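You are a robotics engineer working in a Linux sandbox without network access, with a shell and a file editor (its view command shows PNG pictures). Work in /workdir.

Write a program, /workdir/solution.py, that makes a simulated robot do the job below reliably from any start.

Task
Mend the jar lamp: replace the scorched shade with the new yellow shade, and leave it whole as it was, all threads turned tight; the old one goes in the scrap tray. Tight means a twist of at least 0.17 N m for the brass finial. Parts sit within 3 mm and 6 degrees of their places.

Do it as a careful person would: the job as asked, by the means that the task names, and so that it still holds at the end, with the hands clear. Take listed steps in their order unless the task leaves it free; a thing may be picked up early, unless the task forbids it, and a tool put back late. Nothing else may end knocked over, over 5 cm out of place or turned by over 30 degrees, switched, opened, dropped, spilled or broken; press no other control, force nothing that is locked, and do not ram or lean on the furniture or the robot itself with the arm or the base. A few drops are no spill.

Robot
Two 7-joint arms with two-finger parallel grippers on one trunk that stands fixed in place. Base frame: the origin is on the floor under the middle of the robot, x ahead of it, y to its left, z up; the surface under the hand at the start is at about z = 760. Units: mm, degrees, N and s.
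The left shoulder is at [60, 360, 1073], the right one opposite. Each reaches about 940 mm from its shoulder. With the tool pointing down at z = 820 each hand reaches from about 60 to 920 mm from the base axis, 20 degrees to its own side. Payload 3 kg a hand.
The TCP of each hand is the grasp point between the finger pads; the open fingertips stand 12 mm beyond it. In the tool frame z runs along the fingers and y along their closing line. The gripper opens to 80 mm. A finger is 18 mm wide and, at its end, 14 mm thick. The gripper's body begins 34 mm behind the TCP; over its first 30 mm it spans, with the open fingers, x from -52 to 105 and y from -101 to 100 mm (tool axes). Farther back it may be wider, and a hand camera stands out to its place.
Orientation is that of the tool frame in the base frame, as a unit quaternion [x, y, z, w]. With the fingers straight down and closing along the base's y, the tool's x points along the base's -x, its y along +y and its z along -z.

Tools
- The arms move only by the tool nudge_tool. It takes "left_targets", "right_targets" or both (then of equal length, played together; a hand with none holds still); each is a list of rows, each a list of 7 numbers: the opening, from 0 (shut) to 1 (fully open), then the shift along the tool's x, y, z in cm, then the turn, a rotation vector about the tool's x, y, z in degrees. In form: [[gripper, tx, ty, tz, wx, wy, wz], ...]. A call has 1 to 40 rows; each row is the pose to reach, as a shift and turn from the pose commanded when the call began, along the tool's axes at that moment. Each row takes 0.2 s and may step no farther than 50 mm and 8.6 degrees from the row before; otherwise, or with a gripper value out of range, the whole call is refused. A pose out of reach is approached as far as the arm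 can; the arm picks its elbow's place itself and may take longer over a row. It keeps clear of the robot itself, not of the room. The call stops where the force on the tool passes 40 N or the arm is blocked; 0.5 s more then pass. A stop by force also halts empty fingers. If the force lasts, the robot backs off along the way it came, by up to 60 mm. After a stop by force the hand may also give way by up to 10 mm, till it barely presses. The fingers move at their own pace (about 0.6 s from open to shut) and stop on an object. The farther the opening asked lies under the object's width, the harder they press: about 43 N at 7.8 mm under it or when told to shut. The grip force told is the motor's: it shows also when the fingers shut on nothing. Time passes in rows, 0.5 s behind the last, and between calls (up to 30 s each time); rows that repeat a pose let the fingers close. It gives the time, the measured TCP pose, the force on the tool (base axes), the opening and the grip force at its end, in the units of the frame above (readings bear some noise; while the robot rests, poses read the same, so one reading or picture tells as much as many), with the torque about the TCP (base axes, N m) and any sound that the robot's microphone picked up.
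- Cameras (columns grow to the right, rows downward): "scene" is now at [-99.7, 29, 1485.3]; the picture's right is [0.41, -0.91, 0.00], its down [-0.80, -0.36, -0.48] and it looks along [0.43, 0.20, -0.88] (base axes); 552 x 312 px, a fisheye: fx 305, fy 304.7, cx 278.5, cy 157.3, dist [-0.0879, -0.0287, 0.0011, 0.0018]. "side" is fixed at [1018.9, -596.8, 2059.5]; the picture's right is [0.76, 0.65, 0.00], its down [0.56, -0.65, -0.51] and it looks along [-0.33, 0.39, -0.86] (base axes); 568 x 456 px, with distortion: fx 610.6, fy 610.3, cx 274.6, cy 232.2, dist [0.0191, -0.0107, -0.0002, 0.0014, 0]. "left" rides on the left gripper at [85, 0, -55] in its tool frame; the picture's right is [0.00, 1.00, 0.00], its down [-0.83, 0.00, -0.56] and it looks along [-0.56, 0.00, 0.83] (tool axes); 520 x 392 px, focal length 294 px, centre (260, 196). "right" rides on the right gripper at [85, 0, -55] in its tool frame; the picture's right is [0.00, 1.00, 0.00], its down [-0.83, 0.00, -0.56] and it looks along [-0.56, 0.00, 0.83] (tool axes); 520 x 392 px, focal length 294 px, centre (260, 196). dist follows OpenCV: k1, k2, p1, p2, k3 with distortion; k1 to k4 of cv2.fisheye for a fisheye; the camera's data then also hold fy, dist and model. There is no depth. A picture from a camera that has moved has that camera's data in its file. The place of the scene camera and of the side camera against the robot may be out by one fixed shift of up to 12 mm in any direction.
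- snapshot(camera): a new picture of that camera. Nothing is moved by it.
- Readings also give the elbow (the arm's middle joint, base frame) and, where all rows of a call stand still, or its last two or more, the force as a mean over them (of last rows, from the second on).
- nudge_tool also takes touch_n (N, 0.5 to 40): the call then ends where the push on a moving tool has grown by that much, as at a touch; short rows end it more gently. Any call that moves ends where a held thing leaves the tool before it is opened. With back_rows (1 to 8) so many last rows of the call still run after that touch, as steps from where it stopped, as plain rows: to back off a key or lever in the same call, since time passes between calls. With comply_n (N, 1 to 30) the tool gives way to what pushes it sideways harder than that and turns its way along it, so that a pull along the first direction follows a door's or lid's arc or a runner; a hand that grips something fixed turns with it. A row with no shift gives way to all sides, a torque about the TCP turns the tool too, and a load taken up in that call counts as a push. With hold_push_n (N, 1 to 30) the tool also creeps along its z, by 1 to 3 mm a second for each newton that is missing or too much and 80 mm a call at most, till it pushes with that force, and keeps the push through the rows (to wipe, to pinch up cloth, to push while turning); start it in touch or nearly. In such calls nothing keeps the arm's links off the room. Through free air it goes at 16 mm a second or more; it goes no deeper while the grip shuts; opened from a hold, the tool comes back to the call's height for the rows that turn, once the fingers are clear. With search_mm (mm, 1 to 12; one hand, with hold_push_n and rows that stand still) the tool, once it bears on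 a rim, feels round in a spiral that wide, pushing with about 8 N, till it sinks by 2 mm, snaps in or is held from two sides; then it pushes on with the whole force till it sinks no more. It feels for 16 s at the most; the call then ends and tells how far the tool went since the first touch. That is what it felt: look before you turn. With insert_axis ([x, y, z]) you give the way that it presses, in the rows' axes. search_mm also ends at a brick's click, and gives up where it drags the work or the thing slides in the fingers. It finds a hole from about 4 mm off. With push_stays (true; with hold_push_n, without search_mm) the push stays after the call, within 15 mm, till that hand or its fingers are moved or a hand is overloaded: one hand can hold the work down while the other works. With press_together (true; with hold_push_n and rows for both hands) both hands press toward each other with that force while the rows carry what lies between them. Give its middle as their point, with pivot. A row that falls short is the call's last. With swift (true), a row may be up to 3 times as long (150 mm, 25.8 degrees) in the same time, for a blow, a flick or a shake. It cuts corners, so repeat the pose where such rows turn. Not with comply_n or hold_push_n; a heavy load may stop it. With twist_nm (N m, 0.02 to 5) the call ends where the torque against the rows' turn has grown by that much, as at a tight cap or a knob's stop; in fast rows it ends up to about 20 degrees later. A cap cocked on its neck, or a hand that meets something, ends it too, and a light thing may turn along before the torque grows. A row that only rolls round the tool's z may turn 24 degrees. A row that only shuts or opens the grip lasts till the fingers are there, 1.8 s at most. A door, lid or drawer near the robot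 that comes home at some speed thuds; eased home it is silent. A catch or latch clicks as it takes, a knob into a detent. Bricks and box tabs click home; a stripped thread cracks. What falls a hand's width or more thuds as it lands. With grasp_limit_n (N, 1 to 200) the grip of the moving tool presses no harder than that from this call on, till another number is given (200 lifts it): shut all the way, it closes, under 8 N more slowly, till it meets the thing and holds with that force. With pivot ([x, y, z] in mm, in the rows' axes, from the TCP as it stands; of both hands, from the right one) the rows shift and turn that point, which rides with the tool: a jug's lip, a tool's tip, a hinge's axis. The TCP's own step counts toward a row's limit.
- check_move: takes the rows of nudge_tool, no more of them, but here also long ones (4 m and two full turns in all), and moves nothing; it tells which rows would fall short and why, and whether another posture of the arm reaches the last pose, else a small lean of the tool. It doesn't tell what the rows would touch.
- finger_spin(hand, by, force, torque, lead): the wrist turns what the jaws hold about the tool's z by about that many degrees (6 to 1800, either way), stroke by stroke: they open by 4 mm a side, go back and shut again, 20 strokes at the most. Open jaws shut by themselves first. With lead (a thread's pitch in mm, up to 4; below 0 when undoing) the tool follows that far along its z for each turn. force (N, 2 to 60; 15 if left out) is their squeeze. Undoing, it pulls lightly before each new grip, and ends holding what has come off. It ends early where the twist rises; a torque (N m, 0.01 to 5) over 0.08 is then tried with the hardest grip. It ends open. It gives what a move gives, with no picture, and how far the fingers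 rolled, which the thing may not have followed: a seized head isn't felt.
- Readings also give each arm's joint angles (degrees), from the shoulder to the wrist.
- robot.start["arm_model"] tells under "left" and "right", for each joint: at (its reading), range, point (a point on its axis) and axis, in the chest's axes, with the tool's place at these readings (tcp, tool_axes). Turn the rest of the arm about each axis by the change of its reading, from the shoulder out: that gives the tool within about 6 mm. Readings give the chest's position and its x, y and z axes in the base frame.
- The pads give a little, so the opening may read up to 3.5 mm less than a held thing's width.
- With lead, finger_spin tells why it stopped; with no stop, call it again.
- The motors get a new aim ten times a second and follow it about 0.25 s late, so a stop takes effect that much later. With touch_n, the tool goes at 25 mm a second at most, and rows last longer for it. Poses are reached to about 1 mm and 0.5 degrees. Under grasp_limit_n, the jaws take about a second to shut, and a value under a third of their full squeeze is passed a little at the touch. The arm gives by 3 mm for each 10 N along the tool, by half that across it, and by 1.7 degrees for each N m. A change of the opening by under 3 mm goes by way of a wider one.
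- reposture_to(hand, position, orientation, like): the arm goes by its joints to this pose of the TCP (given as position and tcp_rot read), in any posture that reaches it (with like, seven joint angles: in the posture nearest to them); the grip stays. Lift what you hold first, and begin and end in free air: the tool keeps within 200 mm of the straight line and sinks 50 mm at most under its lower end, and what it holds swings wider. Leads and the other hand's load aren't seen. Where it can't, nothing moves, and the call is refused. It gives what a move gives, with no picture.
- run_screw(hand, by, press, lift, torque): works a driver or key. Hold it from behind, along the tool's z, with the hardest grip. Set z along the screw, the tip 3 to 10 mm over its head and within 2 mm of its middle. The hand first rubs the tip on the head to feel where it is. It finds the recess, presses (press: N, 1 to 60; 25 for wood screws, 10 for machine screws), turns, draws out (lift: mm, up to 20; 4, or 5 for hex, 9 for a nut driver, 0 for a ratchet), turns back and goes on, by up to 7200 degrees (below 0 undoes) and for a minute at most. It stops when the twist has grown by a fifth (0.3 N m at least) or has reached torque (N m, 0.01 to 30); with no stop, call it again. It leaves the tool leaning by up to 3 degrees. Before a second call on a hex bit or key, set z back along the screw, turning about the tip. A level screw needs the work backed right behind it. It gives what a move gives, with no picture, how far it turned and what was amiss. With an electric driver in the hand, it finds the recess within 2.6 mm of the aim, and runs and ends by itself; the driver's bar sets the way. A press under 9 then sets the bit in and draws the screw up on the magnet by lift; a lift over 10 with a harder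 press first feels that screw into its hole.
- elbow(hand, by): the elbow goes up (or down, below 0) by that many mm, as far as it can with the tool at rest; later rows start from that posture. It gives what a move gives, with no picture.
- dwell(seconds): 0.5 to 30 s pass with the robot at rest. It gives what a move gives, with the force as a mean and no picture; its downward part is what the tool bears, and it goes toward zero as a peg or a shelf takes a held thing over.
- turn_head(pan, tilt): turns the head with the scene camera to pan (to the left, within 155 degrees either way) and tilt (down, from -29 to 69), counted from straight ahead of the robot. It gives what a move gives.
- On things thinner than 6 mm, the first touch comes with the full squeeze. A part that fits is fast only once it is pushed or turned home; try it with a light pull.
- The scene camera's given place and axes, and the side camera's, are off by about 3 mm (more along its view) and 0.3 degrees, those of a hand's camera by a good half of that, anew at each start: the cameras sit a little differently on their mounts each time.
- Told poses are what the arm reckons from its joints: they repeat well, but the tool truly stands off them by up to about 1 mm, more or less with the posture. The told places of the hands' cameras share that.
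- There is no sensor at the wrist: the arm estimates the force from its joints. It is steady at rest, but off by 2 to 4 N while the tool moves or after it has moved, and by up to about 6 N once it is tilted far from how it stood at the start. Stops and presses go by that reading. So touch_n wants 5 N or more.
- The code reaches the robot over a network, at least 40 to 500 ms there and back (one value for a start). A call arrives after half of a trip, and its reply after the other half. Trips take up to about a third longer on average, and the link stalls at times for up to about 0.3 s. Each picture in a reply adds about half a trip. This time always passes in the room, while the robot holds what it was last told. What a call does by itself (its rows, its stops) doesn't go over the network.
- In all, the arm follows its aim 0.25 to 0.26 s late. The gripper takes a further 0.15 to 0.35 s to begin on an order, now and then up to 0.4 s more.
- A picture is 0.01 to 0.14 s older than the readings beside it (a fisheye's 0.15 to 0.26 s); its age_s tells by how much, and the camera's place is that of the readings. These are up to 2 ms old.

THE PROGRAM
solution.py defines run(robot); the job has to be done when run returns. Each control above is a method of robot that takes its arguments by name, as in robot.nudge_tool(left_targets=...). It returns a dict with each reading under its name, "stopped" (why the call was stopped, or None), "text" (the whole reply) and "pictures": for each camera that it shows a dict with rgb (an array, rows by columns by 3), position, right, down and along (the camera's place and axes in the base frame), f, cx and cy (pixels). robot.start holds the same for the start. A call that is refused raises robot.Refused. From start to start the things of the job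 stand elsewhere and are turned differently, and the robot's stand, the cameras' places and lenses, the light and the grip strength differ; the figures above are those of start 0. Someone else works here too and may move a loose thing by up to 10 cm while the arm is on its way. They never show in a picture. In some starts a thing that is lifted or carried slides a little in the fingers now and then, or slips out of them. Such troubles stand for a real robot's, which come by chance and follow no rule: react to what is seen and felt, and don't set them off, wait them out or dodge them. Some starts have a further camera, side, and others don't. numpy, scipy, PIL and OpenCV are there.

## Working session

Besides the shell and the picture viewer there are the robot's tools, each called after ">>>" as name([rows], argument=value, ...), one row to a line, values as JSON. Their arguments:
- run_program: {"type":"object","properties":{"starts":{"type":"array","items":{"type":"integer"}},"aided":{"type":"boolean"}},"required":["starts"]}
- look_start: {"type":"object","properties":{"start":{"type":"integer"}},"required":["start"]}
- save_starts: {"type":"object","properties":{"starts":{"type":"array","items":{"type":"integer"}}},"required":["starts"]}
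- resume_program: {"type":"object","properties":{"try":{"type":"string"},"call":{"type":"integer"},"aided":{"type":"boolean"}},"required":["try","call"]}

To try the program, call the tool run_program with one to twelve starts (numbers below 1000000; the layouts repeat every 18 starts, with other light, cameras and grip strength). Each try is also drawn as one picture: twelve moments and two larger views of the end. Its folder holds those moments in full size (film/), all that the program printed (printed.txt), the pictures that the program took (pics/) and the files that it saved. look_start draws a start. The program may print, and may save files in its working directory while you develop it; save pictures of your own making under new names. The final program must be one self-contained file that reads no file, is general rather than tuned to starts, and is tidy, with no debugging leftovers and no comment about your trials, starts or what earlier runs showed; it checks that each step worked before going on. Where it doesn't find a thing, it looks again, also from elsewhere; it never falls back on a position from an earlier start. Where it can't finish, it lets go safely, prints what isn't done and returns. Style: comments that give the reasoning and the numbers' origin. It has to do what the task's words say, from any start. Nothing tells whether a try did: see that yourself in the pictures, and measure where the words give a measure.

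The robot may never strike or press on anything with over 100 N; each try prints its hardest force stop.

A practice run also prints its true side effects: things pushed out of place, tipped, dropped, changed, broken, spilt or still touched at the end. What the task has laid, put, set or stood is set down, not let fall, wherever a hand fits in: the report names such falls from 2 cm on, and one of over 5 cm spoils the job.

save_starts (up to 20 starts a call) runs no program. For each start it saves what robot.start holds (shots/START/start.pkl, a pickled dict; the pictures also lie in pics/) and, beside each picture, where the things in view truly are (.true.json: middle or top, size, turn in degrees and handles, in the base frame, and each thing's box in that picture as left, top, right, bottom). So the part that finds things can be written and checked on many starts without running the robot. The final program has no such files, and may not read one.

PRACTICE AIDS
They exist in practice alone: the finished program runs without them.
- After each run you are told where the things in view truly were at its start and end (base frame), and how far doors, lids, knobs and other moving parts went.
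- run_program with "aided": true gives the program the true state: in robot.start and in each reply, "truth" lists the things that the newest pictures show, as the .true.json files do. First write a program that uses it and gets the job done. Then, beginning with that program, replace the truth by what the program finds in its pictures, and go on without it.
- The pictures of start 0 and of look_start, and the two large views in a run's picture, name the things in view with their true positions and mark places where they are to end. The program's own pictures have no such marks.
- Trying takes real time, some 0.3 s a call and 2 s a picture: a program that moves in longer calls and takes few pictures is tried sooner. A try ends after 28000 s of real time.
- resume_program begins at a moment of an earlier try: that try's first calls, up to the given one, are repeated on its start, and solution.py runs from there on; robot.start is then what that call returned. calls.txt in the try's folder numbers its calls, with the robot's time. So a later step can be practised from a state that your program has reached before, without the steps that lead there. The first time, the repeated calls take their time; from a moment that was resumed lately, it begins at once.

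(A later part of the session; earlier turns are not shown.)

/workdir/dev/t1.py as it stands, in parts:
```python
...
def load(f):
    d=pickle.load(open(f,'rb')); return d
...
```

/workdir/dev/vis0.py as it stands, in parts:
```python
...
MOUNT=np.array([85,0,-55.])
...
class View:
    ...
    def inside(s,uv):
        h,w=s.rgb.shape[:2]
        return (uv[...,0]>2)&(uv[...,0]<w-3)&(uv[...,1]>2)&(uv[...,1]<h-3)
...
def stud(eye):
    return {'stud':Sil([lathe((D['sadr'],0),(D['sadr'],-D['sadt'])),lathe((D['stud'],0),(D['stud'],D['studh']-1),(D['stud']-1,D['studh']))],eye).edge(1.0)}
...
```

View /workdir/v/a.png

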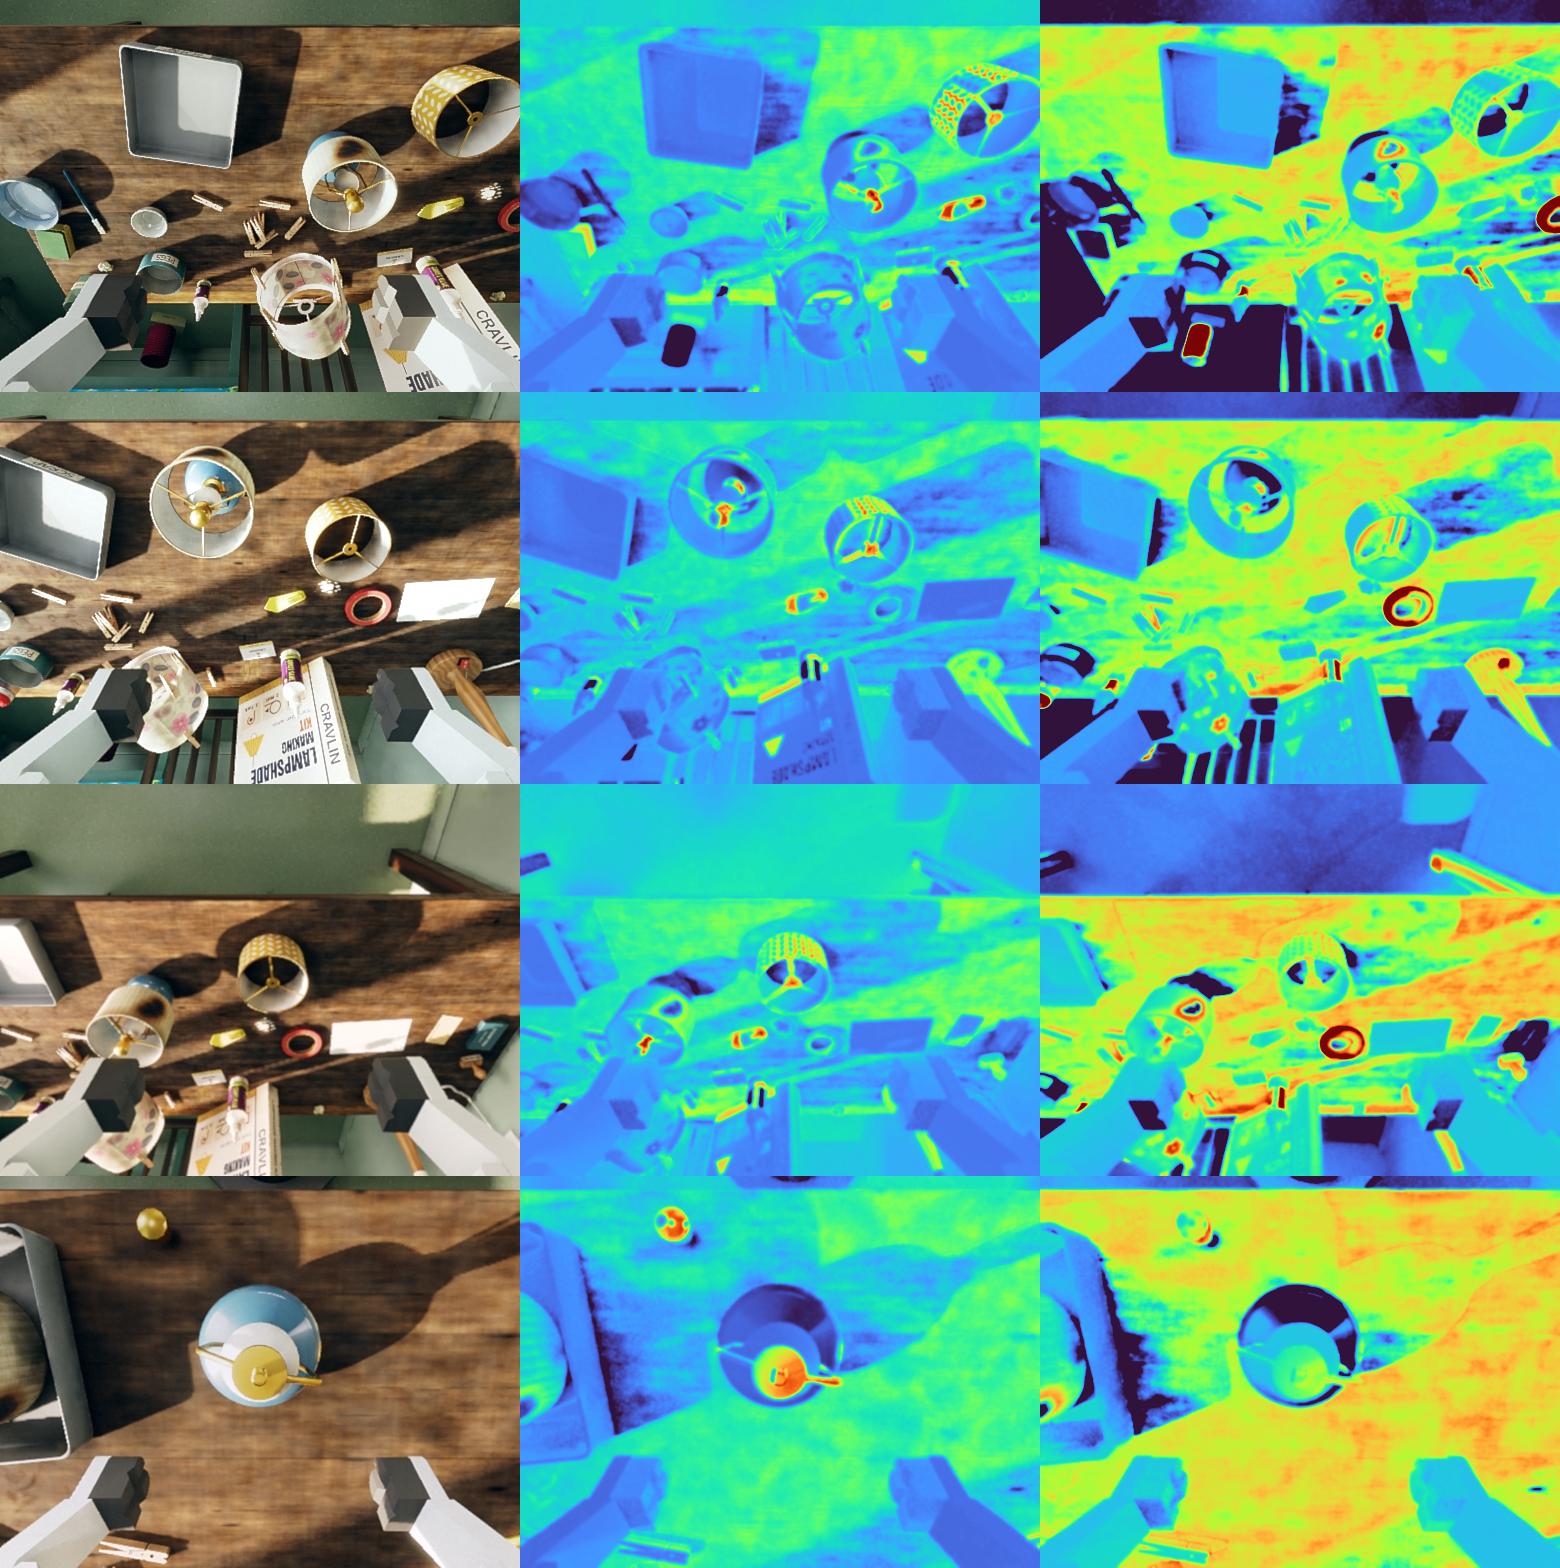

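```bash
cd /workdir && grep '^turn' runs/014_start0/printed.txt | awk '{$3="";$4="";$5="";$6=""; print}' | cut -c1-130 | sed -n '1,12p;20,44p'; python3 - <<'E'
import pickle,glob
d=pickle.load(open(glob.glob('runs/015_start12/snap_005*')[0],'rb')); print(d['rep']['text'])
E
```

```text
turn 0     t 546.2 yaw 35.6 z 953.0 Tz 0.09 F [-6.3, -5.5, 20.0] 23.8 lamp 101.0 0 rel -20.0 shade -1.0 []
turn -5     t 547.2 yaw 40.4 z 953.2 Tz -0.03 F [-0.9, -4.3, 19.4] 23.8 lamp 104.0 0 rel -19.0 shade 0.0 []
turn -5     t 548.2 yaw 45.5 z 953.1 Tz -0.05 F [-1.4, -3.2, 19.6] 23.8 lamp 104.0 0 rel -15.0 shade 0.0 []
turn -5     t 549.3 yaw 50.6 z 953.0 Tz -0.01 F [-0.2, -3.4, 19.2] 23.8 lamp 104.0 0 rel -10.0 shade 0.0 []
turn -5     t 550.3 yaw 55.5 z 952.9 Tz 0.02 F [-0.5, -3.3, 20.6] 23.8 lamp 104.0 0 rel -5.0 shade 0.0 []
turn -5     t 551.2 yaw 60.6 z 952.9 Tz -0.07 F [0.3, -3.9, 19.3] 23.8 lamp 105.0 0 rel -1.0 shade -1.0 []
turn -5     t 552.2 yaw 65.5 z 952.9 Tz 0.07 F [-1.4, -2.9, 19.4] 23.8 lamp 105.0 0 rel 4.0 shade -1.0 []
turn -5     t 553.2 yaw 70.6 z 952.8 Tz -0.02 F [-0.5, -2.3, 19.6] 23.8 lamp 105.0 0 rel 9.0 shade -1.0 []
turn -5     t 554.2 yaw 75.8 z 952.8 Tz -0.02 F [-1.5, -2.8, 19.9] 23.8 lamp 105.0 0 rel 14.0 shade -1.0 []
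turn -5     t 555.1 yaw 80.5 z 952.8 Tz 0.04 F [-2.8, -4.5, 20.8] 23.8 lamp 105.0 0 rel 19.0 shade -1.0 []
turn -5     t 556.1 yaw 85.5 z 952.8 Tz 0.04 F [-0.3, -5.7, 20.9] 23.8 lamp 105.0 0 rel 24.0 shade -1.0 []
turn -5     t 557.1 yaw 90.6 z 952.7 Tz 0.02 F [-0.2, -5.4, 20.6] 23.8 lamp 105.0 0 rel 29.0 shade -1.0 []
turn 5     t 564.9 yaw 80.7 z 952.0 Tz -0.05 F [-0.5, -2.3, 19.4] 23.8 lamp 105.0 0 rel 19.0 shade -1.0 []
turn 5     t 565.9 yaw 75.9 z 952.0 Tz 0.04 F [1.1, -3.0, 19.3] 23.8 lamp 105.0 0 rel 15.0 shade -1.0 []
turn 5     t 566.8 yaw 70.9 z 952.0 Tz 0.03 F [-0.5, -2.1, 20.1] 23.8 lamp 105.0 0 rel 10.0 shade -1.0 []
turn 5     t 567.8 yaw 66.1 z 951.9 Tz 0.0 F [-0.6, -3.0, 20.1] 23.8 lamp 105.0 0 rel 5.0 shade -1.0 []
turn 5     t 568.8 yaw 60.9 z 951.8 Tz 0.13 F [1.2, -3.0, 19.1] 23.8 lamp 105.0 0 rel 0.0 shade -1.0 []
turn 5     t 569.8 yaw 56.0 z 951.8 Tz 0.01 F [-3.6, -4.0, 22.9] 23.8 lamp 105.0 0 rel -5.0 shade -1.0 []
turn 5     t 570.7 yaw 51.2 z 951.7 Tz 0.15 F [2.8, -2.7, 17.7] 23.8 lamp 105.0 0 rel -10.0 shade -1.0 []
turn 5     t 571.7 yaw 46.4 z 951.5 Tz 0.16 F [-1.0, -4.4, 18.7] 23.8 lamp 105.0 0 rel -14.0 shade -1.0 []
turn 5     t 572.7 yaw 41.2 z 951.6 Tz 0.25 F [1.9, -3.0, 19.6] 23.8 lamp 104.0 0 rel -17.0 shade 0.0 []
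turn 5     t 573.7 yaw 36.5 z 951.5 Tz 0.21 F [1.9, -3.6, 19.0] 23.8 lamp 104.0 0 rel -21.0 shade 0.0 []
turn 5     t 574.6 yaw 31.5 z 951.4 Tz 0.38 F [2.7, -3.2, 17.8] 24.0 lamp 104.0 0 rel -24.0 shade 0.0 []
turn 5     t 575.6 yaw 26.7 z 951.3 Tz 0.43 F [3.1, -4.1, 20.2] 24.0 lamp 104.0 0 rel -28.0 shade 0.0 []
turn 5     t 576.6 yaw 21.6 z 951.1 Tz 0.34 F [2.6, -3.6, 20.2] 24.0 lamp 104.0 0 rel -28.0 shade -1.0 []
turn 5     t 577.6 yaw 16.2 z 950.9 Tz 0.2 F [4.1, -2.9, 20.7] 24.0 lamp 103.0 0 rel -28.0 shade 0.0 []
turn 5     t 578.5 yaw 11.5 z 950.5 Tz 0.26 F [3.3, -2.2, 18.5] 24.0 lamp 103.0 0 rel -29.0 shade -1.0 []
turn 5     t 579.5 yaw 6.5 z 950.0 Tz 0.29 F [0.4, -5.8, 19.9] 24.0 lamp 102.0 0 rel -29.0 shade -1.0 []
turn 5     t 580.5 yaw 1.6 z 949.6 Tz 0.35 F [-0.9, -3.0, 19.7] 24.0 lamp 101.0 0 rel -30.0 shade -1.0 []
turn 5     t 581.5 yaw -3.6 z 949.0 Tz 0.31 F [1.7, -5.5, 19.1] 23.8 lamp 101.0 0 rel -30.0 shade -1.0 []
turn 5     t 582.4 yaw -8.7 z 948.5 Tz 0.28 F [0.5, -6.5, 19.7] 23.8 lamp 100.0 0 rel -30.0 shade 0.0 []
turn 5     t 583.4 yaw -13.4 z 948.0 Tz 0.38 F [1.1, -6.1, 18.8] 23.8 lamp 100.0 0 rel -30.0 shade -1.0 []
turn 5     t 584.4 yaw -18.6 z 947.6 Tz 0.15 F [-5.2, -5.3, 20.3] 23.8 lamp 97.0 0 rel -31.0 shade -1.0 []
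turn 5     t 585.4 yaw -23.3 z 947.3 Tz 0.36 F [-4.5, -4.6, 18.6] 24.0 lamp 96.0 0 rel -31.0 shade -1.0 []
turn 5     t 586.3 yaw -28.6 z 946.8 Tz 0.12 F [-2.8, -3.4, 16.5] 24.0 lamp 96.0 0 rel -31.0 shade -1.0 []
turn 5     t 587.3 yaw -33.5 z 946.3 Tz 0.37 F [-4.4, -3.9, 20.1] 24.0 lamp 96.0 0 rel -31.0 shade -1.0 []
turn 5     t 588.3 yaw -38.4 z 945.8 Tz 0.42 F [-2.9, -3.6, 19.5] 24.0 lamp 96.0 0 rel -32.0 shade -1.0 []
time: 20.1
left_position: [421.3, 400.1, 1199.6]
left_tcp_rot: [-0.001, 1.0, 0.0, -0.001]
left_force: [0.1, 0.9, -0.9]
left_torque: [0.04, -0.22, 0.02]
left_gripper_width: 80.0
left_grip_force: 0.0
left_joint angles: [9.9, -36.4, -12.2, 133.3, -7.3, 82.7, 1.1]
left_elbow: [-57.8, 398.2, 1375.0]
right_position: [773.0, -44.8, 989.9]
right_tcp_rot: [-0.565, 0.825, -0.002, 0.001]
right_force: [-0.9, 0.9, -1.3]
right_torque: [-0.05, -0.06, 0.04]
right_gripper_width: 80.0
right_grip_force: 0.0
right_joint angles: [13.4, 53.0, 20.6, 51.7, -16.9, 77.5, -39.0]
right_elbow: [344.1, -262.9, 1201.1]
right joints allow a turn about the tool's z of: [170.0, -180.0]
chest position: [-0.1, -0.0, 1072.9]
chest axes: [[1.0, 0.0, 0.0], [0.0, 1.0, 0.0], [0.0, 0.0, 1.0]]
head pan, tilt: [0.0, 45.0]
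```

```bash
cd /workdir && ls runs/015_start1/pics | head -12; head -c 600 runs/015_start1/calls.txt; python3 - <<'E'
import pickle,glob,numpy as np
from scipy.spatial.transform import Rotation as Rot
for s in (0,3,7,12,14):
    st=pickle.load(open(f'shots/{s}/start.pkl','rb'))
    for h in ('left','right'):
        R=Rot.from_quat(st[h+'_tcp_rot']).as_matrix(); p=st['pictures'][h]
        print(s,h,(R.T@(np.array(p['position'])-st[h+'_position'])).round(1),(np.array(p['along'])@R).round(3),p['f'],p['cx'],p['cy'],p['rgb'].shape)
E
```

```text
000_left.json
000_left.png
000_right.json
000_right.png
000_scene.json
000_scene.png
000_side.json
000_side.png
003_left.json
003_left.png
004_right.json
004_right.png
1 1.8 s nudge_tool
2 3.8 s nudge_tool
3 3.9 s snapshot
4 4.0 s snapshot
5 5.4 s turn_head
6 5.5 s snapshot
7 7.6 s nudge_tool
8 9.9 s nudge_tool
9 10.0 s snapshot
10 12.9 s nudge_tool
11 12.9 s snapshot
12 17.0 s nudge_tool
13 17.1 s snapshot
14 20.9 s nudge_tool
15 21.0 s snapshot
16 24.8 s nudge_tool
17 27.6 s nudge_tool
18 27.7 s snapshot
19 29.3 s nudge_tool
20 30.3 s nudge_tool
21 30.4 s snapshot
22 32.4 s nudge_tool
23 35.0 s nudge_tool
24 35.0 s snapshot
25 38.1 s nudge_tool
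26 41.1 s nudge_tool
27 41.2 s snapshot
28 45.2 s nudge_tool
29 45.3 s snapshot
30 49.1 s nudge_tool
31 49.2 s sn0 left [ 85.2   0.  -54.8] [-0.562 -0.001  0.827] 293.8 260.0 196.0 (392, 520, 3)
0 right [ 84.4   1.3 -54.5] [-0.562 -0.001  0.827] 293.8 260.0 196.0 (392, 520, 3)
3 left [ 85.3   0.4 -55. ] [-0.562  0.001  0.827] 293.8 260.0 196.0 (392, 520, 3)
3 right [ 84.1   0.7 -54.4] [-0.563  0.001  0.826] 293.8 260.0 196.0 (392, 520, 3)
7 left [ 84.9   0.  -55. ] [-0.562 -0.     0.827] 293.8 260.0 196.0 (392, 520, 3)
7 right [ 84.8   0.9 -54.7] [-0.562 -0.001  0.827] 293.8 260.0 196.0 (392, 520, 3)
12 left [ 85.3  -0.2 -54.7] [-0.563 -0.001  0.826] 293.8 260.0 196.0 (392, 520, 3)
12 right [ 85.2   1.4 -54.4] [-0.563 -0.002  0.826] 293.8 260.0 196.0 (392, 520, 3)
14 left [ 84.8   0.2 -55.1] [-0.562 -0.001  0.827] 293.8 260.0 196.0 (392, 520, 3)
14 right [ 83.9  -0.9 -54.5] [-0.561  0.     0.828] 293.8 260.0 196.0 (392, 520, 3)
```

```bash
cd /workdir && python3 - <<'E'
import pickle,glob,numpy as np,sys
sys.path.insert(0,'dev')
from vis0 import *
for s in (1,8,12,14):
    for f in sorted(glob.glob(f'runs/015_start{s}/snap_*')):
        if 'scene' in f or 'ov' in f: continue
        d=pickle.load(open(f,'rb')); h=f.split('_')[-2]; v=View(d['pic']); rep=d['rep']
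        R=Rotation.from_quat(rep[h+'_tcp_rot']).as_matrix()
        print(s,h,f.split('_')[-1][:-4].ljust(8),(v.told-v.tool@MOUNT-rep[h+'_position']).round(1),Rotation.from_matrix(v.tool@R.T).as_rotvec(degrees=True).round(2))
E
```

```text
1 right lampmid  [-0.8  0.4 -0.1] [-0.08 -0.1   0.02]
1 right lamp     [-0.9  0.4 -0.1] [-0.14  0.04  0.1 ]
1 right lamp     [-1.   0.5 -0.2] [0.03 0.12 0.03]
1 right lamp     [-1.   0.4  0.2] [-0.03  0.11  0.  ]
1 right tray     [-0.6  1.  -0.1] [-0.06 -0.02  0.16]
1 right shut     [-0.7  0.7 -0.1] [-0.08  0.    0.09]
1 left yelmid   [-0.2  0.1 -0.1] [-0.08  0.03  0.02]
1 left yel      [ 0.  -0.4  0. ] [-0.06  0.05  0.05]
1 left yel      [-0.2  0.1 -0. ] [-0.07  0.09  0.07]
1 left yel      [-0.1 -0.2 -0.1] [-0.03 -0.08  0.11]
8 right lampmid  [ 1.3  0.2 -0.1] [-0.08 -0.06  0.  ]
8 right lamp     [1.4 0.3 0. ] [-0.13  0.    0.01]
8 right lamp     [ 1.3  0.7 -0.1] [ 0.03 -0.08 -0.06]
8 right lamp     [ 1.4  0.8 -0.1] [-0.08  0.03  0.01]
8 right tray     [ 1.4  0.9 -0.1] [-0.09 -0.11  0.14]
8 right shut     [ 1.2  0.6 -0.2] [ 0.02 -0.12  0.07]
8 left yelmid   [-0.   0.4 -0. ] [-0.18 -0.11  0.01]
8 left yel      [0.  0.3 0.1] [-0.03  0.07  0.1 ]
8 left yel      [0.1 0.2 0.3] [-0.13 -0.09 -0.04]
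8 left yel      [ 0.  -0.1  0.1] [-0.   -0.02 -0.  ]
12 right lampmid  [ 0.   1.7 -0.4] [ 0.01 -0.15 -0.14]
12 right lamp     [-0.1  1.2 -0.1] [-0.1  -0.03 -0.12]
12 right lamp     [ 0.3  1.2 -0.1] [ 0.07 -0.06 -0.16]
12 right lamp     [-0.2  1.4 -0.6] [ 0.06  0.02 -0.29]
12 right tray     [-0.1  1.9 -0.2] [-0.06 -0.11 -0.04]
12 right shut     [-0.   1.4 -0. ] [-0.06 -0.11 -0.14]
12 left yelmid   [-0.  -0.4  0.1] [-0.04 -0.15 -0.12]
12 left yel      [-0.  -0.1 -0.1] [ 0.03  0.02 -0.1 ]
12 left yel      [-0.1 -0.3  0.2] [-0.06 -0.12 -0.18]
12 left yel      [ 0.2  0.1 -0. ] [-0.01 -0.08 -0.2 ]
14 right lampmid  [ 1.3 -1.1 -0.2] [0.04 0.02 0.01]
14 right lamp     [ 1.3 -0.9  0.1] [-0.05  0.    0.04]
14 right lamp     [ 1.3 -0.7 -0.1] [-0.08  0.01  0.  ]
14 right lamp     [ 1.1 -1.  -0.1] [-0.04  0.13  0.02]
14 right tray     [ 1.2 -0.9 -0.1] [-0.08 -0.07  0.1 ]
14 right shut     [ 1.3 -1.2 -0. ] [-0.09 -0.07  0.  ]
14 left yelmid   [-0.3 -0.  -0.1] [-0.02  0.02 -0.04]
14 left yel      [ 0.3  0.1 -0.1] [0.   0.08 0.14]
14 left yel      [0.5 0.  0.3] [-0.2   0.05  0.17]
14 left yel      [ 0.4  0.2 -0. ] [-0.01 -0.02 -0.06]
```

```bash
cd /workdir && cat > src/a_head.py <<'E'
"""Mend the jar lamp: finial off, scorched shade to the tray, yellow shade on, finial tight.

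Everything is found with the two hand cameras by fitting the outlines of the parts to the edges
in a picture. Every step begins with empty hands and a look, and ends with a look that checks it,
so a step that meets trouble (a thing moved, slid or slipped) can simply be begun again.

Lengths are in mm, angles in degrees, forces in N and torques in N m, all in the base frame.
"""
from functools import partial
from itertools import chain, product
from typing import NamedTuple

import cv2
import numpy as np
from scipy.spatial.transform import Rotation

# ---- The parts. Sizes are measured from pictures; only the table's height is given by the task.
TABLE = 760.0
SHADE_RADIUS, SHADE_HEIGHT = 71.0, 90.0
RIM_WIRE = 1.7                      # radius of the bound wire that forms either rim
SPOKE_WIRE = 1.5                    # radius of the three spokes
SPOKE_ENDS = ((12.0, -8.4), (69.3, -2.9))   # (radius, height under the top) at hub and at rim
HUB_RADIUS, HUB_HOLE = 12.2, 3.5
HUB_TOP, HUB_BOTTOM = -8.6, -10.2   # under the shade's top
SADDLE_THICKNESS = 3.0              # the disc on the harp that the hub lies on; as wide as the hub
STUD_RADIUS, STUD_HEIGHT = 3.2, 14.0
JAR_RADIUS, JAR_MIDDLE = 54.0, 40.0
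HARP_RADIUS = 32.0
NECK_PROFILE = ((8.0, 0.0), (8.0, 15.4))    # the finial, as (radius, height over its base)
HEAD_PROFILE = ((12.25, 15.4), (12.25, 29.3), (7.0, 33.3), (1.0, 35.4))
HEAD_WIDTH = 24.0                   # across the twelve flats
THREAD_PITCH, THREAD_TURNS = 1.0, 6.0
TRAY_HALF, TRAY_WALL, TRAY_HEIGHT, TRAY_FLOOR = 100.0, 5.0, 40.0, 4.0

# Heights of a shade's top where it can stand, and of the saddle.
ON_TABLE = TABLE + SHADE_HEIGHT
IN_TRAY = ON_TABLE + TRAY_FLOOR
ON_LAMP = TABLE + 175.0
SADDLE = ON_LAMP + HUB_BOTTOM

UP = np.array([0.0, 0.0, 1.0])


class Setback(Exception):
    """Something went wrong that a fresh attempt at the step may mend."""


class GiveUp(Exception):
    """The job cannot go on."""


# ---- Geometry

def unit(v):
    return v / np.maximum(np.linalg.norm(v, axis=-1, keepdims=True), 1e-9)


def wrap(angle, period=360.0):
    return (angle + period / 2) % period - period / 2


def turn(vector):
    return Rotation.from_rotvec(vector, degrees=True).as_matrix()


def turn_vector(matrix):
    return Rotation.from_matrix(matrix).as_rotvec(degrees=True)


def about_z(angle):
    return turn(angle * UP)


def heading(v):
    return float(np.degrees(np.arctan2(v[1], v[0])))


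def apart(a, b):
    """Distance in plan."""
    return np.linalg.norm(np.asarray(a)[..., :2] - np.asarray(b)[..., :2], axis=-1)


def at_height(p, z):
    return np.array([p[0], p[1], z])


def square_grid(half, step, heights=(0.0,)):
    ticks = np.arange(-half, half + 1e-6, step)
    return np.stack(np.meshgrid(ticks, ticks, heights), -1).reshape(-1, 3)


class Pose(NamedTuple):
    """A frame: origin p, axes as the columns of R."""
    p: np.ndarray
    R: np.ndarray

    def __matmul__(self, other):
        return Pose(self.p + self.R @ other.p, self.R @ other.R)

    def inverse(self):
        return Pose(-self.R.T @ self.p, self.R.T)

    def place(self, points):
        return np.asarray(points) @ self.R.T + self.p

    def shifted(self, by):
        return Pose(self.p + by, self.R)

    @property
    def yaw(self):
        return heading(self.R[:, 0])

    @property
    def tilt(self):
        return float(np.degrees(np.arccos(np.clip(self.R[2, 2], -1, 1))))


def upright(p, yaw=0.0):
    return Pose(np.array(p, float), about_z(yaw))

E
cat > src/b_vision.py <<'E'

# ---- Outlines: what a part's edges are, seen from an eye given in the part's own frame.
# Each gives points on the edges and the edges' directions there.

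def circle(radius, z, count):
    angles = np.arange(count) * 2 * np.pi / count
    cos, sin = np.cos(angles), np.sin(angles)
    return np.c_[radius * cos, radius * sin, np.full(count, z)], np.c_[-sin, cos, 0 * cos]


def lathe(profile, lift=0.0):
    return np.vstack([circle(radius, z + lift, 36)[0] for radius, z in profile])


def joined(*outlines):
    return tuple(np.vstack(part) for part in zip(*outlines))


def only(outline, keep):
    return outline[0][keep], outline[1][keep]


def wire_edges(line, radius, eye):
    """Both edges of a round wire along the line."""
    points, tangents = line
    aside = unit(np.cross(tangents, points - eye)) * radius
    return joined((points + aside, tangents), (points - aside, tangents))


class Silhouette:
    """The common outline of some convex pieces. Edges of brass on brass are too faint to use."""

    def __init__(self, pieces, eye):
        self.eye = eye
        ahead = unit(pieces[0].mean(0) - eye)
        across = unit(np.cross(ahead, np.eye(3)[np.abs(ahead).argmin()]))
        self.axes = np.array([across, np.cross(ahead, across), ahead])
        self.loops = [piece[cv2.convexHull(self.flat(piece), returnPoints=False)[:, 0]]
                      for piece in pieces]

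    def flat(self, points):
        local = (points - self.eye) @ self.axes.T
        return (1000 * local[:, :2] / np.maximum(local[:, 2:], 1)).astype(np.float32)

    def covers(self, points, but=None):
        spots = self.flat(points)
        covered = np.zeros(len(points), bool)
        for loop in self.loops:
            if loop is not but:
                corners = self.flat(loop)
                sides, to = np.roll(corners, -1, 0) - corners, spots[:, None] - corners
                covered |= (sides[:, 0] * to[..., 1] > sides[:, 1] * to[..., 0]).all(1)
        return covered

    def edges(self, spacing):
        found = []
        for loop in self.loops:
            sides = np.roll(loop, -1, 0) - loop
            lengths = np.linalg.norm(np.cross(sides, self.axes[2]), axis=1)
            ends = np.cumsum(lengths)
            marks = np.arange(spacing / 2, ends[-1], spacing)
            i = np.searchsorted(ends, marks)
            points = loop[i] + sides[i] * (1 - (ends[i] - marks) / lengths[i])[:, None]
            found.append(only((points, unit(sides[i])), ~self.covers(points, but=loop)))
        return joined(*found)


FINIAL_PIECES = [lathe(HEAD_PROFILE), lathe(NECK_PROFILE)]
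LAMP_TOP_PIECES = [lathe([(HUB_RADIUS, 0), (HUB_RADIUS, -SADDLE_THICKNESS)]),
                   lathe([(STUD_RADIUS, 0), (STUD_RADIUS, STUD_HEIGHT - 1),
                          (STUD_RADIUS - 1, STUD_HEIGHT)])]
HUB_PIECE = lathe([(HUB_RADIUS, HUB_TOP), (HUB_RADIUS, HUB_BOTTOM)])
RIM_LINE = circle(SHADE_RADIUS - RIM_WIRE, -RIM_WIRE, 96)


def spoke_lines():
    hub, rim = (np.array([radius, 0, z]) for radius, z in SPOKE_ENDS)
    points = hub + np.linspace(0.08, 0.9, 20)[:, None] * (rim - hub)
    tangents = np.tile(unit(rim - hub), (len(points), 1))
    return joined(*[(points @ about_z(a).T, tangents @ about_z(a).T) for a in (0, 120, 240)])


SPOKE_LINES = spoke_lines()


def finial_outline(eye):
    """Frame: the middle of its base, z up its axis."""
    return Silhouette(FINIAL_PIECES, eye).edges(1.0)


def saddle_outline(eye):
    """Frame: the foot of the stud."""
    return Silhouette(LAMP_TOP_PIECES, eye).edges(1.0)


def shade_outline(eye, on_lamp=False, finial=False):
    """Frame: the middle of its top, z up, x along a spoke."""
    pieces = [HUB_PIECE]
    if on_lamp:
        pieces += [piece + HUB_BOTTOM * UP for piece in LAMP_TOP_PIECES]
    if finial:
        pieces += [piece + HUB_TOP * UP for piece in FINIAL_PIECES]
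    middle = Silhouette(pieces, eye)
    spokes = wire_edges(SPOKE_LINES, SPOKE_WIRE, eye)
    parts = [wire_edges(RIM_LINE, RIM_WIRE, eye), middle.edges(1.5),
             only(spokes, ~middle.covers(spokes[0]))]
    if not on_lamp:
        parts.append(circle(HUB_HOLE, HUB_TOP, 12))
    # The lower rim shows from inside, through the top, and from outside where it faces the eye.
    low = circle(SHADE_RADIUS - RIM_WIRE, RIM_WIRE - SHADE_HEIGHT, 72)
    points, tangents = wire_edges(low, RIM_WIRE, eye)
    inner = apart(points, 0 * UP) < SHADE_RADIUS - RIM_WIRE
    at_top = points + (eye - points) * points[:, 2:] / (points[:, 2:] - eye[2])
    through_top = (apart(at_top, 0 * UP) < SHADE_RADIUS - 7) & ~middle.covers(points)
    facing = ((eye - points)[:, :2] * points[:, :2]).sum(1) > 7 * SHADE_RADIUS
    parts.append(only((points, tangents), np.where(inner, through_top, facing)))
    return joined(*parts)


def tray_lines(half, count):
    """The straight stretches of a square, without the tray's round corners."""
    along = np.linspace(-0.8, 0.8, count) * TRAY_HALF
    points = np.c_[np.full(count, half), along, 0 * along]
    tangents = np.tile([0.0, 1.0, 0.0], (count, 1))
    return joined(*[(points @ about_z(a).T, tangents @ about_z(a).T) for a in range(0, 360, 90)])


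def tray_outline(_eye):
    """Frame: the middle of its rim."""
    return joined(tray_lines(TRAY_HALF, 20), tray_lines(TRAY_HALF - TRAY_WALL, 20))


# ---- Pictures

class View:
    """One picture of a hand camera, with what is needed to hold outlines against it."""

    def __init__(self, picture, eye, in_the_way):
        self.eye = eye
        self.axes = np.array([picture['right'], picture['down'], picture['along']], float)
        self.focal = picture['f']
        self.centre = np.array([picture['cx'], picture['cy']]) - 0.5    # pixels count from 0
        # Logarithms make an edge as strong in shadow as in the sun; 12 levels tame the grain.
        rgb = cv2.GaussianBlur(np.asarray(picture['rgb'], np.float32), (0, 0), 0.6)
        red, green, blue = np.moveaxis(np.log(rgb + 12), 2, 0)
        self.light, self.yellow, self.red = (red + green + blue) / 3, green - blue, red - green
        self.colour = np.dstack([self.light, self.yellow, self.red])
        # Brass has a yellow of 0.7 to 1.3, wood of 0.2 to 0.5 with as much red, the floor no red.
        self.brass = np.clip(np.minimum(self.yellow - 0.35, self.yellow - self.red - 0.1) / 0.3,
                             0, 1) * (self.red > -0.05)
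        self.clear = np.zeros(self.light.shape, np.float32)
        self.clear[3:-3, 3:-3] = 1
        for piece in in_the_way:
            corners = np.clip(self.project(piece), -5000, 5000).round().astype(np.int32)
            cv2.fillConvexPoly(self.clear, cv2.convexHull(corners), 0)
        self._gradients = {}

    def project(self, points):
        local = (points - self.eye) @ self.axes.T
        return local[..., :2] / np.maximum(local[..., 2:], 1) * self.focal + self.centre

    def on_plane(self, pixels, z):
        rays = np.c_[(pixels - self.centre) / self.focal, np.ones(len(pixels))] @ self.axes
        return self.eye + rays * ((z - self.eye[2]) / np.minimum(rays[:, 2], -1e-3))[:, None]

    def pixels_per_mm(self, point):
        return self.focal / max(np.linalg.norm(point - self.eye), 1)

    @staticmethod
    def sample(image, pixels):
        """Interpolated values of the image; zero outside it."""
        flat = pixels.reshape(-1, 2).astype(np.float32)
        rows = np.pad(flat, ((0, 1024 - len(flat) % 1024), (0, 0))).reshape(-1, 1024, 2)
        values = cv2.remap(image.astype(np.float32, copy=False), rows, None, cv2.INTER_LINEAR)
        return values.reshape(-1, *image.shape[2:])[:len(flat)].reshape(
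            pixels.shape[:-1] + image.shape[2:])

    def sees(self, points):
        return self.sample(self.clear, self.project(points)) > 0.5

    def mean(self, image, points):
        """The image's mean over those of the points that are in sight."""
        seen = self.sees(points)
        return (self.sample(image, self.project(points)) * seen).sum(-1) / (seen.sum(-1) + 1e-6)

    def normals(self, points, tangents):
        pixels = self.project(points)
        along = unit(self.project(points + 0.1 * tangents) - pixels)
        return pixels, np.stack([-along[..., 1], along[..., 0]], -1)

    def edge_score(self, points, tangents, blur):
        """From 0 to 1: how well edges in the picture run along the outline (on the last axis)."""
        if blur not in self._gradients:
            down, right = np.gradient(cv2.GaussianBlur(self.colour, (0, 0), blur), axis=(0, 1))
            products = [(a * b).sum(2) for a, b in ((right, right), (right, down), (down, down))]
            self._gradients[blur] = np.dstack(products + [self.clear]) * self.clear[..., None]
        pixels, normals = self.normals(points, tangents)
        xx, xy, yy, seen = np.moveaxis(self.sample(self._gradients[blur], pixels), -1, 0)
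        nx, ny = normals[..., 0], normals[..., 1]
        across = np.maximum(xx * nx * nx + 2 * xy * nx * ny + yy * ny * ny, 0)
        # Grain and edges that merely cross the outline change along it as well, and so drop out.
        edge = np.maximum(np.sqrt(across) - 1.5 * np.sqrt(np.maximum(xx + yy - across, 0)), 0)
        edge *= np.hypot(1, blur)
        # An outline that is more than half out of sight can't earn the full score.
        return (edge / (edge + 0.04)).sum(-1) / np.maximum(seen.sum(-1), seen.shape[-1] / 2)

    def nearest_edges(self, pixels, normals, span):
        """How far along each normal the best edge within span pixels lies, and its weight."""
        steps = np.arange(-span - 1, span + 1.01, 0.5)
        beside = np.array([-1.2, 0, 1.2])[:, None] * (normals[:, None, None, ::-1] * [1, -1])
        spots = pixels[:, None, None] + steps[:, None, None] * normals[:, None, None] + beside
        profile = self.sample(self.colour, spots).mean(2)
        slope = np.linalg.norm(profile[:, 2:] - profile[:, :-2], axis=2)
        before, here, after, steps = slope[:, :-2], slope[:, 1:-1], slope[:, 2:], steps[2:-2]
        merit = here * (here >= before) * (here > after) * np.exp(-0.5 * (steps / span / 0.6) ** 2)
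        best = np.arange(len(pixels)), merit.argmax(1)
        a, b, c = before[best], here[best], after[best]
        offsets = steps[best[1]] + 0.25 * (a - c) / np.minimum(a - 2 * b + c, -1e-6)
        weights = b * b / (b * b + 0.05 ** 2) * (merit[best] > 0) * self.sample(self.clear, pixels)
        return np.where(weights > 0, offsets, 0), weights

    def outline(self, shape, pose):
        points, tangents = shape(pose.inverse().place(self.eye))
        return pose.place(points), tangents @ pose.R.T

    def score(self, shape, pose):
        return float(self.edge_score(*self.outline(shape, pose), 0.6))

    def slide(self, shape, pose, shifts, blur):
        """The pose, moved by the one of the shifts that lays the outline best on the edges."""
        points, tangents = self.outline(shape, pose)
        scores = self.edge_score(points + shifts[:, None], tangents, blur)
        return pose.shifted(shifts[scores.argmax()])

    def fit(self, shape, pose, slack, spans=(3, 2, 2, 1.5, 1.5)):
        """Robust least squares onto the edges. slack: how far the pose may be off in x, y, z
        (mm) and about them (degrees)."""
        start, prior = pose, 1 / np.square(slack)
        for span in spans:
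            points, tangents = self.outline(shape, pose)
            pixels, normals = self.normals(points, tangents)
            offsets, weights = self.nearest_edges(pixels, normals, span)
            motions = [*np.eye(3), *(np.radians(np.cross(a, points - pose.p)) for a in np.eye(3))]
            slopes = np.stack([((self.project(points + motion / 100) - pixels) * normals).sum(1)
                               for motion in motions], 1) * 100
            gone = np.r_[pose.p - start.p, turn_vector(pose.R @ start.R.T)]
            step = np.zeros(6)
            for _ in range(4):
                trust = weights / (1 + ((offsets - slopes @ step) / (0.35 * span)) ** 2)
                step = np.linalg.solve(slopes.T @ (slopes * trust[:, None]) + np.diag(prior),
                                       slopes.T @ (trust * offsets) - prior * gone)
            pose = Pose(pose.p + step[:3], turn(step[3:]) @ pose.R)
        return pose

    def lattice(self, z, step):
        """The points of a level grid over the work area that are in sight."""
        points = square_grid(800, step, [z]) + [600, 0, 0]
        points = points[np.abs(points[:, 0] - 650) < 400]
        return points[self.sees(points)]


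def peaks(points, scores, spacing, count):
    """Indices of the best scores whose points lie at least spacing apart."""
    scores, found = np.array(scores, float), []
    while len(found) < count and len(scores) and scores.max() > 0:
        found.append(scores.argmax())
        scores[np.linalg.norm(points - points[found[-1]], axis=1) < spacing] = 0
    return found


def lattice_scores(view, places, line, blur):
    """The edge score of an outline at each of the places, in batches that bound the memory."""
    batches = np.array_split(places, len(places) // 4000 + 1)
    return np.concatenate([view.edge_score(line[0] + batch[:, None], line[1], blur)
                           for batch in batches])


def blur_for(view, point):
    """A blur that lets an edge be 2.5 mm off at that point."""
    return float(np.clip(np.round(2.5 * view.pixels_per_mm(point)), 1, 4))


# ---- Finding the parts

FREE = (9, 9, 9, 3, 3, 9)               # slack of a fit in all six ways
LEVEL = (9, 9, 9, 0.01, 0.01, 9)        # ... of a thing that is known to stand level
STANDING = (9, 9, 0.05, 0.01, 0.01, 0.01)   # ... of a round thing whose height is known as well


def shade_evidence(view, pose):
    """The weaker of the scores for rim and spokes: bowls have no spokes, the harp has no rim."""
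    return min(view.score(partial(wire_edges, line, wire), pose)
               for line, wire in ((RIM_LINE, RIM_WIRE), (SPOKE_LINES, SPOKE_WIRE)))


def shade_colour(view, pose):
    """How yellow a shade's outside is, on the rim and on the wall that faces the camera."""
    wall = lathe([(SHADE_RADIUS, z) for z in range(-80, 0, 10)])
    eye = pose.inverse().place(view.eye)
    facing = ((eye - wall)[:, :2] * wall[:, :2]).sum(1) > 15 * SHADE_RADIUS
    points = pose.place(np.vstack([RIM_LINE[0], wall[facing]]))
    values = view.sample(view.yellow, view.project(points[view.sees(points)]))
    return float(np.percentile(values, 70)) if len(values) else 0.0


def settle_shade(view, guess, shape=shade_outline, slack=FREE):
    """The shade within a few mm and degrees of the guess."""
    pose = view.slide(shape, guess, square_grid(4, 1, range(-8, 9, 2)), blur_for(view, guess.p) / 2)
    return view.fit(shape, view.fit(shape, pose, slack, (5, 4, 3)), slack)


def best_spoke_yaw(view, pose):
    turns = [Pose(pose.p, pose.R @ about_z(angle)) for angle in np.arange(0, 120, 2.0)]
    spokes = partial(wire_edges, SPOKE_LINES, SPOKE_WIRE)
    blur = blur_for(view, pose.p) / 2
    return max(turns, key=lambda turned: view.edge_score(*view.outline(spokes, turned), blur)
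               + view.mean(view.brass, turned.place(SPOKE_LINES[0])))


def find_shades(view, z, shape=shade_outline):
    """All upright shades whose top is about at that height."""
    places = view.lattice(z, 4)
    if not len(places):
        return []
    rim = joined(circle(SHADE_RADIUS, -RIM_WIRE, 20), circle(SHADE_RADIUS - 2 * RIM_WIRE, 0, 21))
    middle = view.on_plane(view.centre[None], z)[0]
    scores = lattice_scores(view, places, rim, blur_for(view, middle))
    found = []
    for i in peaks(places, scores, 12, 6):
        pose = view.fit(partial(wire_edges, RIM_LINE, RIM_WIRE), upright(places[i]), LEVEL,
                        (6, 4, 3))
        found.append(settle_shade(view, best_spoke_yaw(view, pose), shape, LEVEL))
    return found


def find_tray(view):
    """The best square of the tray's size that is grey inside."""
    places = view.lattice(TABLE + TRAY_HEIGHT, 6)
    grey = (np.abs(view.yellow - 0.05) < 0.15) & (np.abs(view.red) < 0.2) & (view.light > 3.7)
    lining = tray_lines(TRAY_HALF - 12, 3)[0]
    places = places[view.mean(grey, places[:, None] + circle(85, 0, 16)[0]) > 0.5]
    found = []
    for yaw in range(0, 90, 5):
        line = [part @ about_z(yaw).T for part in tray_lines(TRAY_HALF, 8)]
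        scores = lattice_scores(view, places, line, 1.5)
        found += [(scores[i], upright(places[i], yaw)) for i in peaks(places, scores, 20, 1)]
    found = [view.fit(tray_outline, pose, (9, 9, 2, 0.01, 0.01, 9), (5, 4, 3, 2))
             for _, pose in sorted(found, key=lambda pair: -pair[0])[:4]]
    return [(view.score(tray_outline, pose), view.mean(grey, pose.place(lining)), pose) for pose in found]
E
cat > dev/ld.py <<'E'
import sys,glob,pickle,importlib,time
sys.path.insert(0,'/workdir/dev')
_ns={}
import os
for f in sorted(glob.glob('/workdir/src/[a-y]_*.py')): exec(compile(open(f).read(),f,'exec'),globals())
CAMT=np.array([[0,1,0],[-0.8274,0,-0.5615],[-0.5615,0,0.8274]])
def fingers_(w):
    out=[]
    for s in (1,-1):
        for secs in ((((-10,10),(0,15),13),((-11,11),(0,15),-9)),(((-11,11),(3,15),-6),((-14,14),(6,32),-40))):
            out.append(np.array([[x,s*(w/2+y),z] for xs,ys,z in secs for x in xs for y in ys],float))
    return out
def old_view(f,off=(0,0,0)):
    d=pickle.load(open(f,'rb')); pic=d['pic']; h='left' if '_left_' in f else 'right'; rep=d['rep']
    tool=Pose(np.array(rep[h+'_position'],float),Rotation.from_quat(rep[h+'_tcp_rot']).as_matrix())
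    v=View(pic,tool.place(np.array([85,0,-55.])+off),[tool.place(p) for p in fingers_(rep[h+'_gripper_width'])])
    v.rgb=pic['rgb']; v.tool=tool
    return v,d['truth']
def draw(view,items,sc=2,box=None):
    im=view.rgb[:,:,::-1].astype(np.float32)*(0.6+0.4*view.clear[...,None])
    im=cv2.resize(im.astype(np.uint8),None,fx=sc,fy=sc,interpolation=cv2.INTER_CUBIC)
    for shape,pose in items:
        for u in view.project(view.outline(shape,pose)[0]): cv2.circle(im,tuple(int(v) for v in np.round((u+0.5)*sc-0.5)),1,(255,0,255),-1)
    if box: im=im[box[1]*sc:box[3]*sc,box[0]*sc:box[2]*sc]
    return im
E
cat > dev/t4.py <<'E'
import sys; sys.path.insert(0,'dev')
from ld import *
T=[];F=[];t0=time.time();n=0
for f in sorted(glob.glob('runs/015_start*/snap_*')):
    if 'scene' in f or 'shut' in f: continue
    v,tr=old_view(f)
    for z,name,shape in ((ON_TABLE,'yellow shade',shade_outline),(ON_LAMP,'scorched shade',partial(shade_outline,on_lamp=True,finial=True))):
        c=at_height(tr[name]['centre'],z) if name in tr else np.zeros(3); n+=1
        vis=v.sees(RIM_LINE[0]+c).mean(); hit=False
        for p in find_shades(v,z,shape):
            e=shade_evidence(v,p); br=v.mean(v.brass,p.place(np.vstack([SPOKE_LINES[0]]))); hb=v.mean(v.brass,p.place(circle(8,HUB_TOP,12)[0]))
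            good=np.linalg.norm(p.p-c)<15 and abs(wrap(p.yaw-tr[name]['yaw']-90,120))<5
            rec=(f.split('start')[1][:-4],name[:3],round(vis,2),(p.p-c).round(0),round(e,2),round(float(br),2),round(float(hb),2),round(shade_colour(v,p),2))
            if good and not hit: T.append(rec); hit=True
            elif not good: F.append(rec)
        if not hit and vis>0.5: print('MISS',f,name,vis)
print('time per',(time.time()-t0)/n)
T.sort(key=lambda r:r[4]); F.sort(key=lambda r:-r[4])
print(len(T),len(F)); [print('T',*r) for r in T[:12]]; [print('F',*r) for r in F[:12]]
for k in ('yel','sco'): print(k,np.percentile([r[7] for r in T if r[1]==k],[0,5,50,95,100]),'hub',np.percentile([r[6] for r in T if r[1]==k],[0,5,50]))
E
python3 dev/t4.py
```

```text
MISS runs/015_start1/snap_005_right_lamp.pkl yellow shade 0.78125
MISS runs/015_start1/snap_009_left_yelmid.pkl scorched shade 0.78125
MISS runs/015_start10/snap_000_left_ov.pkl scorched shade 0.9270833333333334
MISS runs/015_start12/snap_005_right_lamp.pkl yellow shade 0.5208333333333334
MISS runs/015_start14/snap_000_left_ov.pkl scorched shade 0.6666666666666666
MISS runs/015_start14/snap_006_right_lamp.pkl yellow shade 0.7291666666666666
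MISS runs/015_start2/snap_006_left_lamp.pkl yellow shade 0.75
MISS runs/015_start4/snap_006_left_lamp.pkl yellow shade 0.78125
MISS runs/015_start8/snap_005_right_lamp.pkl yellow shade 0.8020833333333334
MISS runs/015_start8/snap_009_left_yelmid.pkl scorched shade 0.78125
time per 0.6272661076350645
95 927
T 12/snap_001_right_ov sco 1.0 [-1. -3.  4.] 0.4 0.05 0.93 0.2
T 10/snap_001_right_ov sco 0.85 [-2. -1.  6.] 0.42 0.07 0.97 0.21
T 12/snap_000_left_ov sco 0.74 [-2.  2.  3.] 0.42 0.08 0.87 0.34
T 12/snap_000_left_ov yel 1.0 [-4.  1.  5.] 0.47 0.46 1.0 0.53
T 12/snap_001_right_ov yel 0.82 [ 4. -0. -0.] 0.5 0.17 0.91 0.61
T 1/snap_001_right_ov sco 1.0 [-2.  0.  0.] 0.51 0.36 0.94 0.18
T 8/snap_001_right_ov sco 1.0 [-1. -2.  4.] 0.51 0.18 0.99 0.2
T 1/snap_000_left_ov sco 1.0 [-0. -0.  6.] 0.52 0.03 0.65 0.35
T 3/snap_001_right_ov sco 0.55 [ 2. -2.  6.] 0.53 0.03 1.0 0.13
T 2/snap_004_left_lamp yel 0.48 [ 1. -1.  3.] 0.54 0.71 1.0 0.65
T 10/snap_000_left_ov yel 1.0 [-2.  1.  6.] 0.55 0.26 1.0 0.51
T 3/snap_000_left_ov sco 1.0 [ 2. -1. -0.] 0.55 0.12 0.83 0.25
F 3/snap_001_right_ov yel 0.0 [ 457. -398.  -19.] 0.56 0.01 0.0 0.19
F 3/snap_001_right_ov yel 0.0 [ 460. -397.  -21.] 0.55 0.01 0.0 0.19
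F 4/snap_001_right_ov sco 0.47 [ 417. -231.  -23.] 0.55 0.0 0.0 0.27
F 4/snap_001_right_ov sco 0.47 [ 419. -231.  -24.] 0.55 0.0 0.0 0.27
F 4/snap_001_right_ov sco 0.47 [ 422. -230.  -25.] 0.55 0.0 0.0 0.27
F 4/snap_001_right_ov sco 0.47 [ 419. -231.  -24.] 0.55 0.0 0.0 0.27
F 4/snap_001_right_ov sco 0.47 [ 417. -234.  -22.] 0.53 0.0 0.0 0.27
F 2/snap_000_left_ov yel 1.0 [ 384. -775.  -28.] 0.5 0.0 0.0 0.24
F 8/snap_001_right_ov yel 1.0 [182. 250. -12.] 0.5 0.01 0.01 0.2
F 10/snap_001_right_ov sco 0.85 [247. -94.  16.] 0.48 0.0 0.0 0.23
F 8/snap_001_right_ov yel 1.0 [189. 257. -20.] 0.48 0.0 0.03 0.2
F 8/snap_005_right_lamp yel 0.8 [313. 119.   5.] 0.48 0.0 0.0 0.15
yel [0.29 0.39 0.62 0.81 0.89] hub [0.     0.2995 1.    ]
sco [0.13  0.182 0.26  0.358 0.4  ] hub [0.6  0.65 0.93]
```

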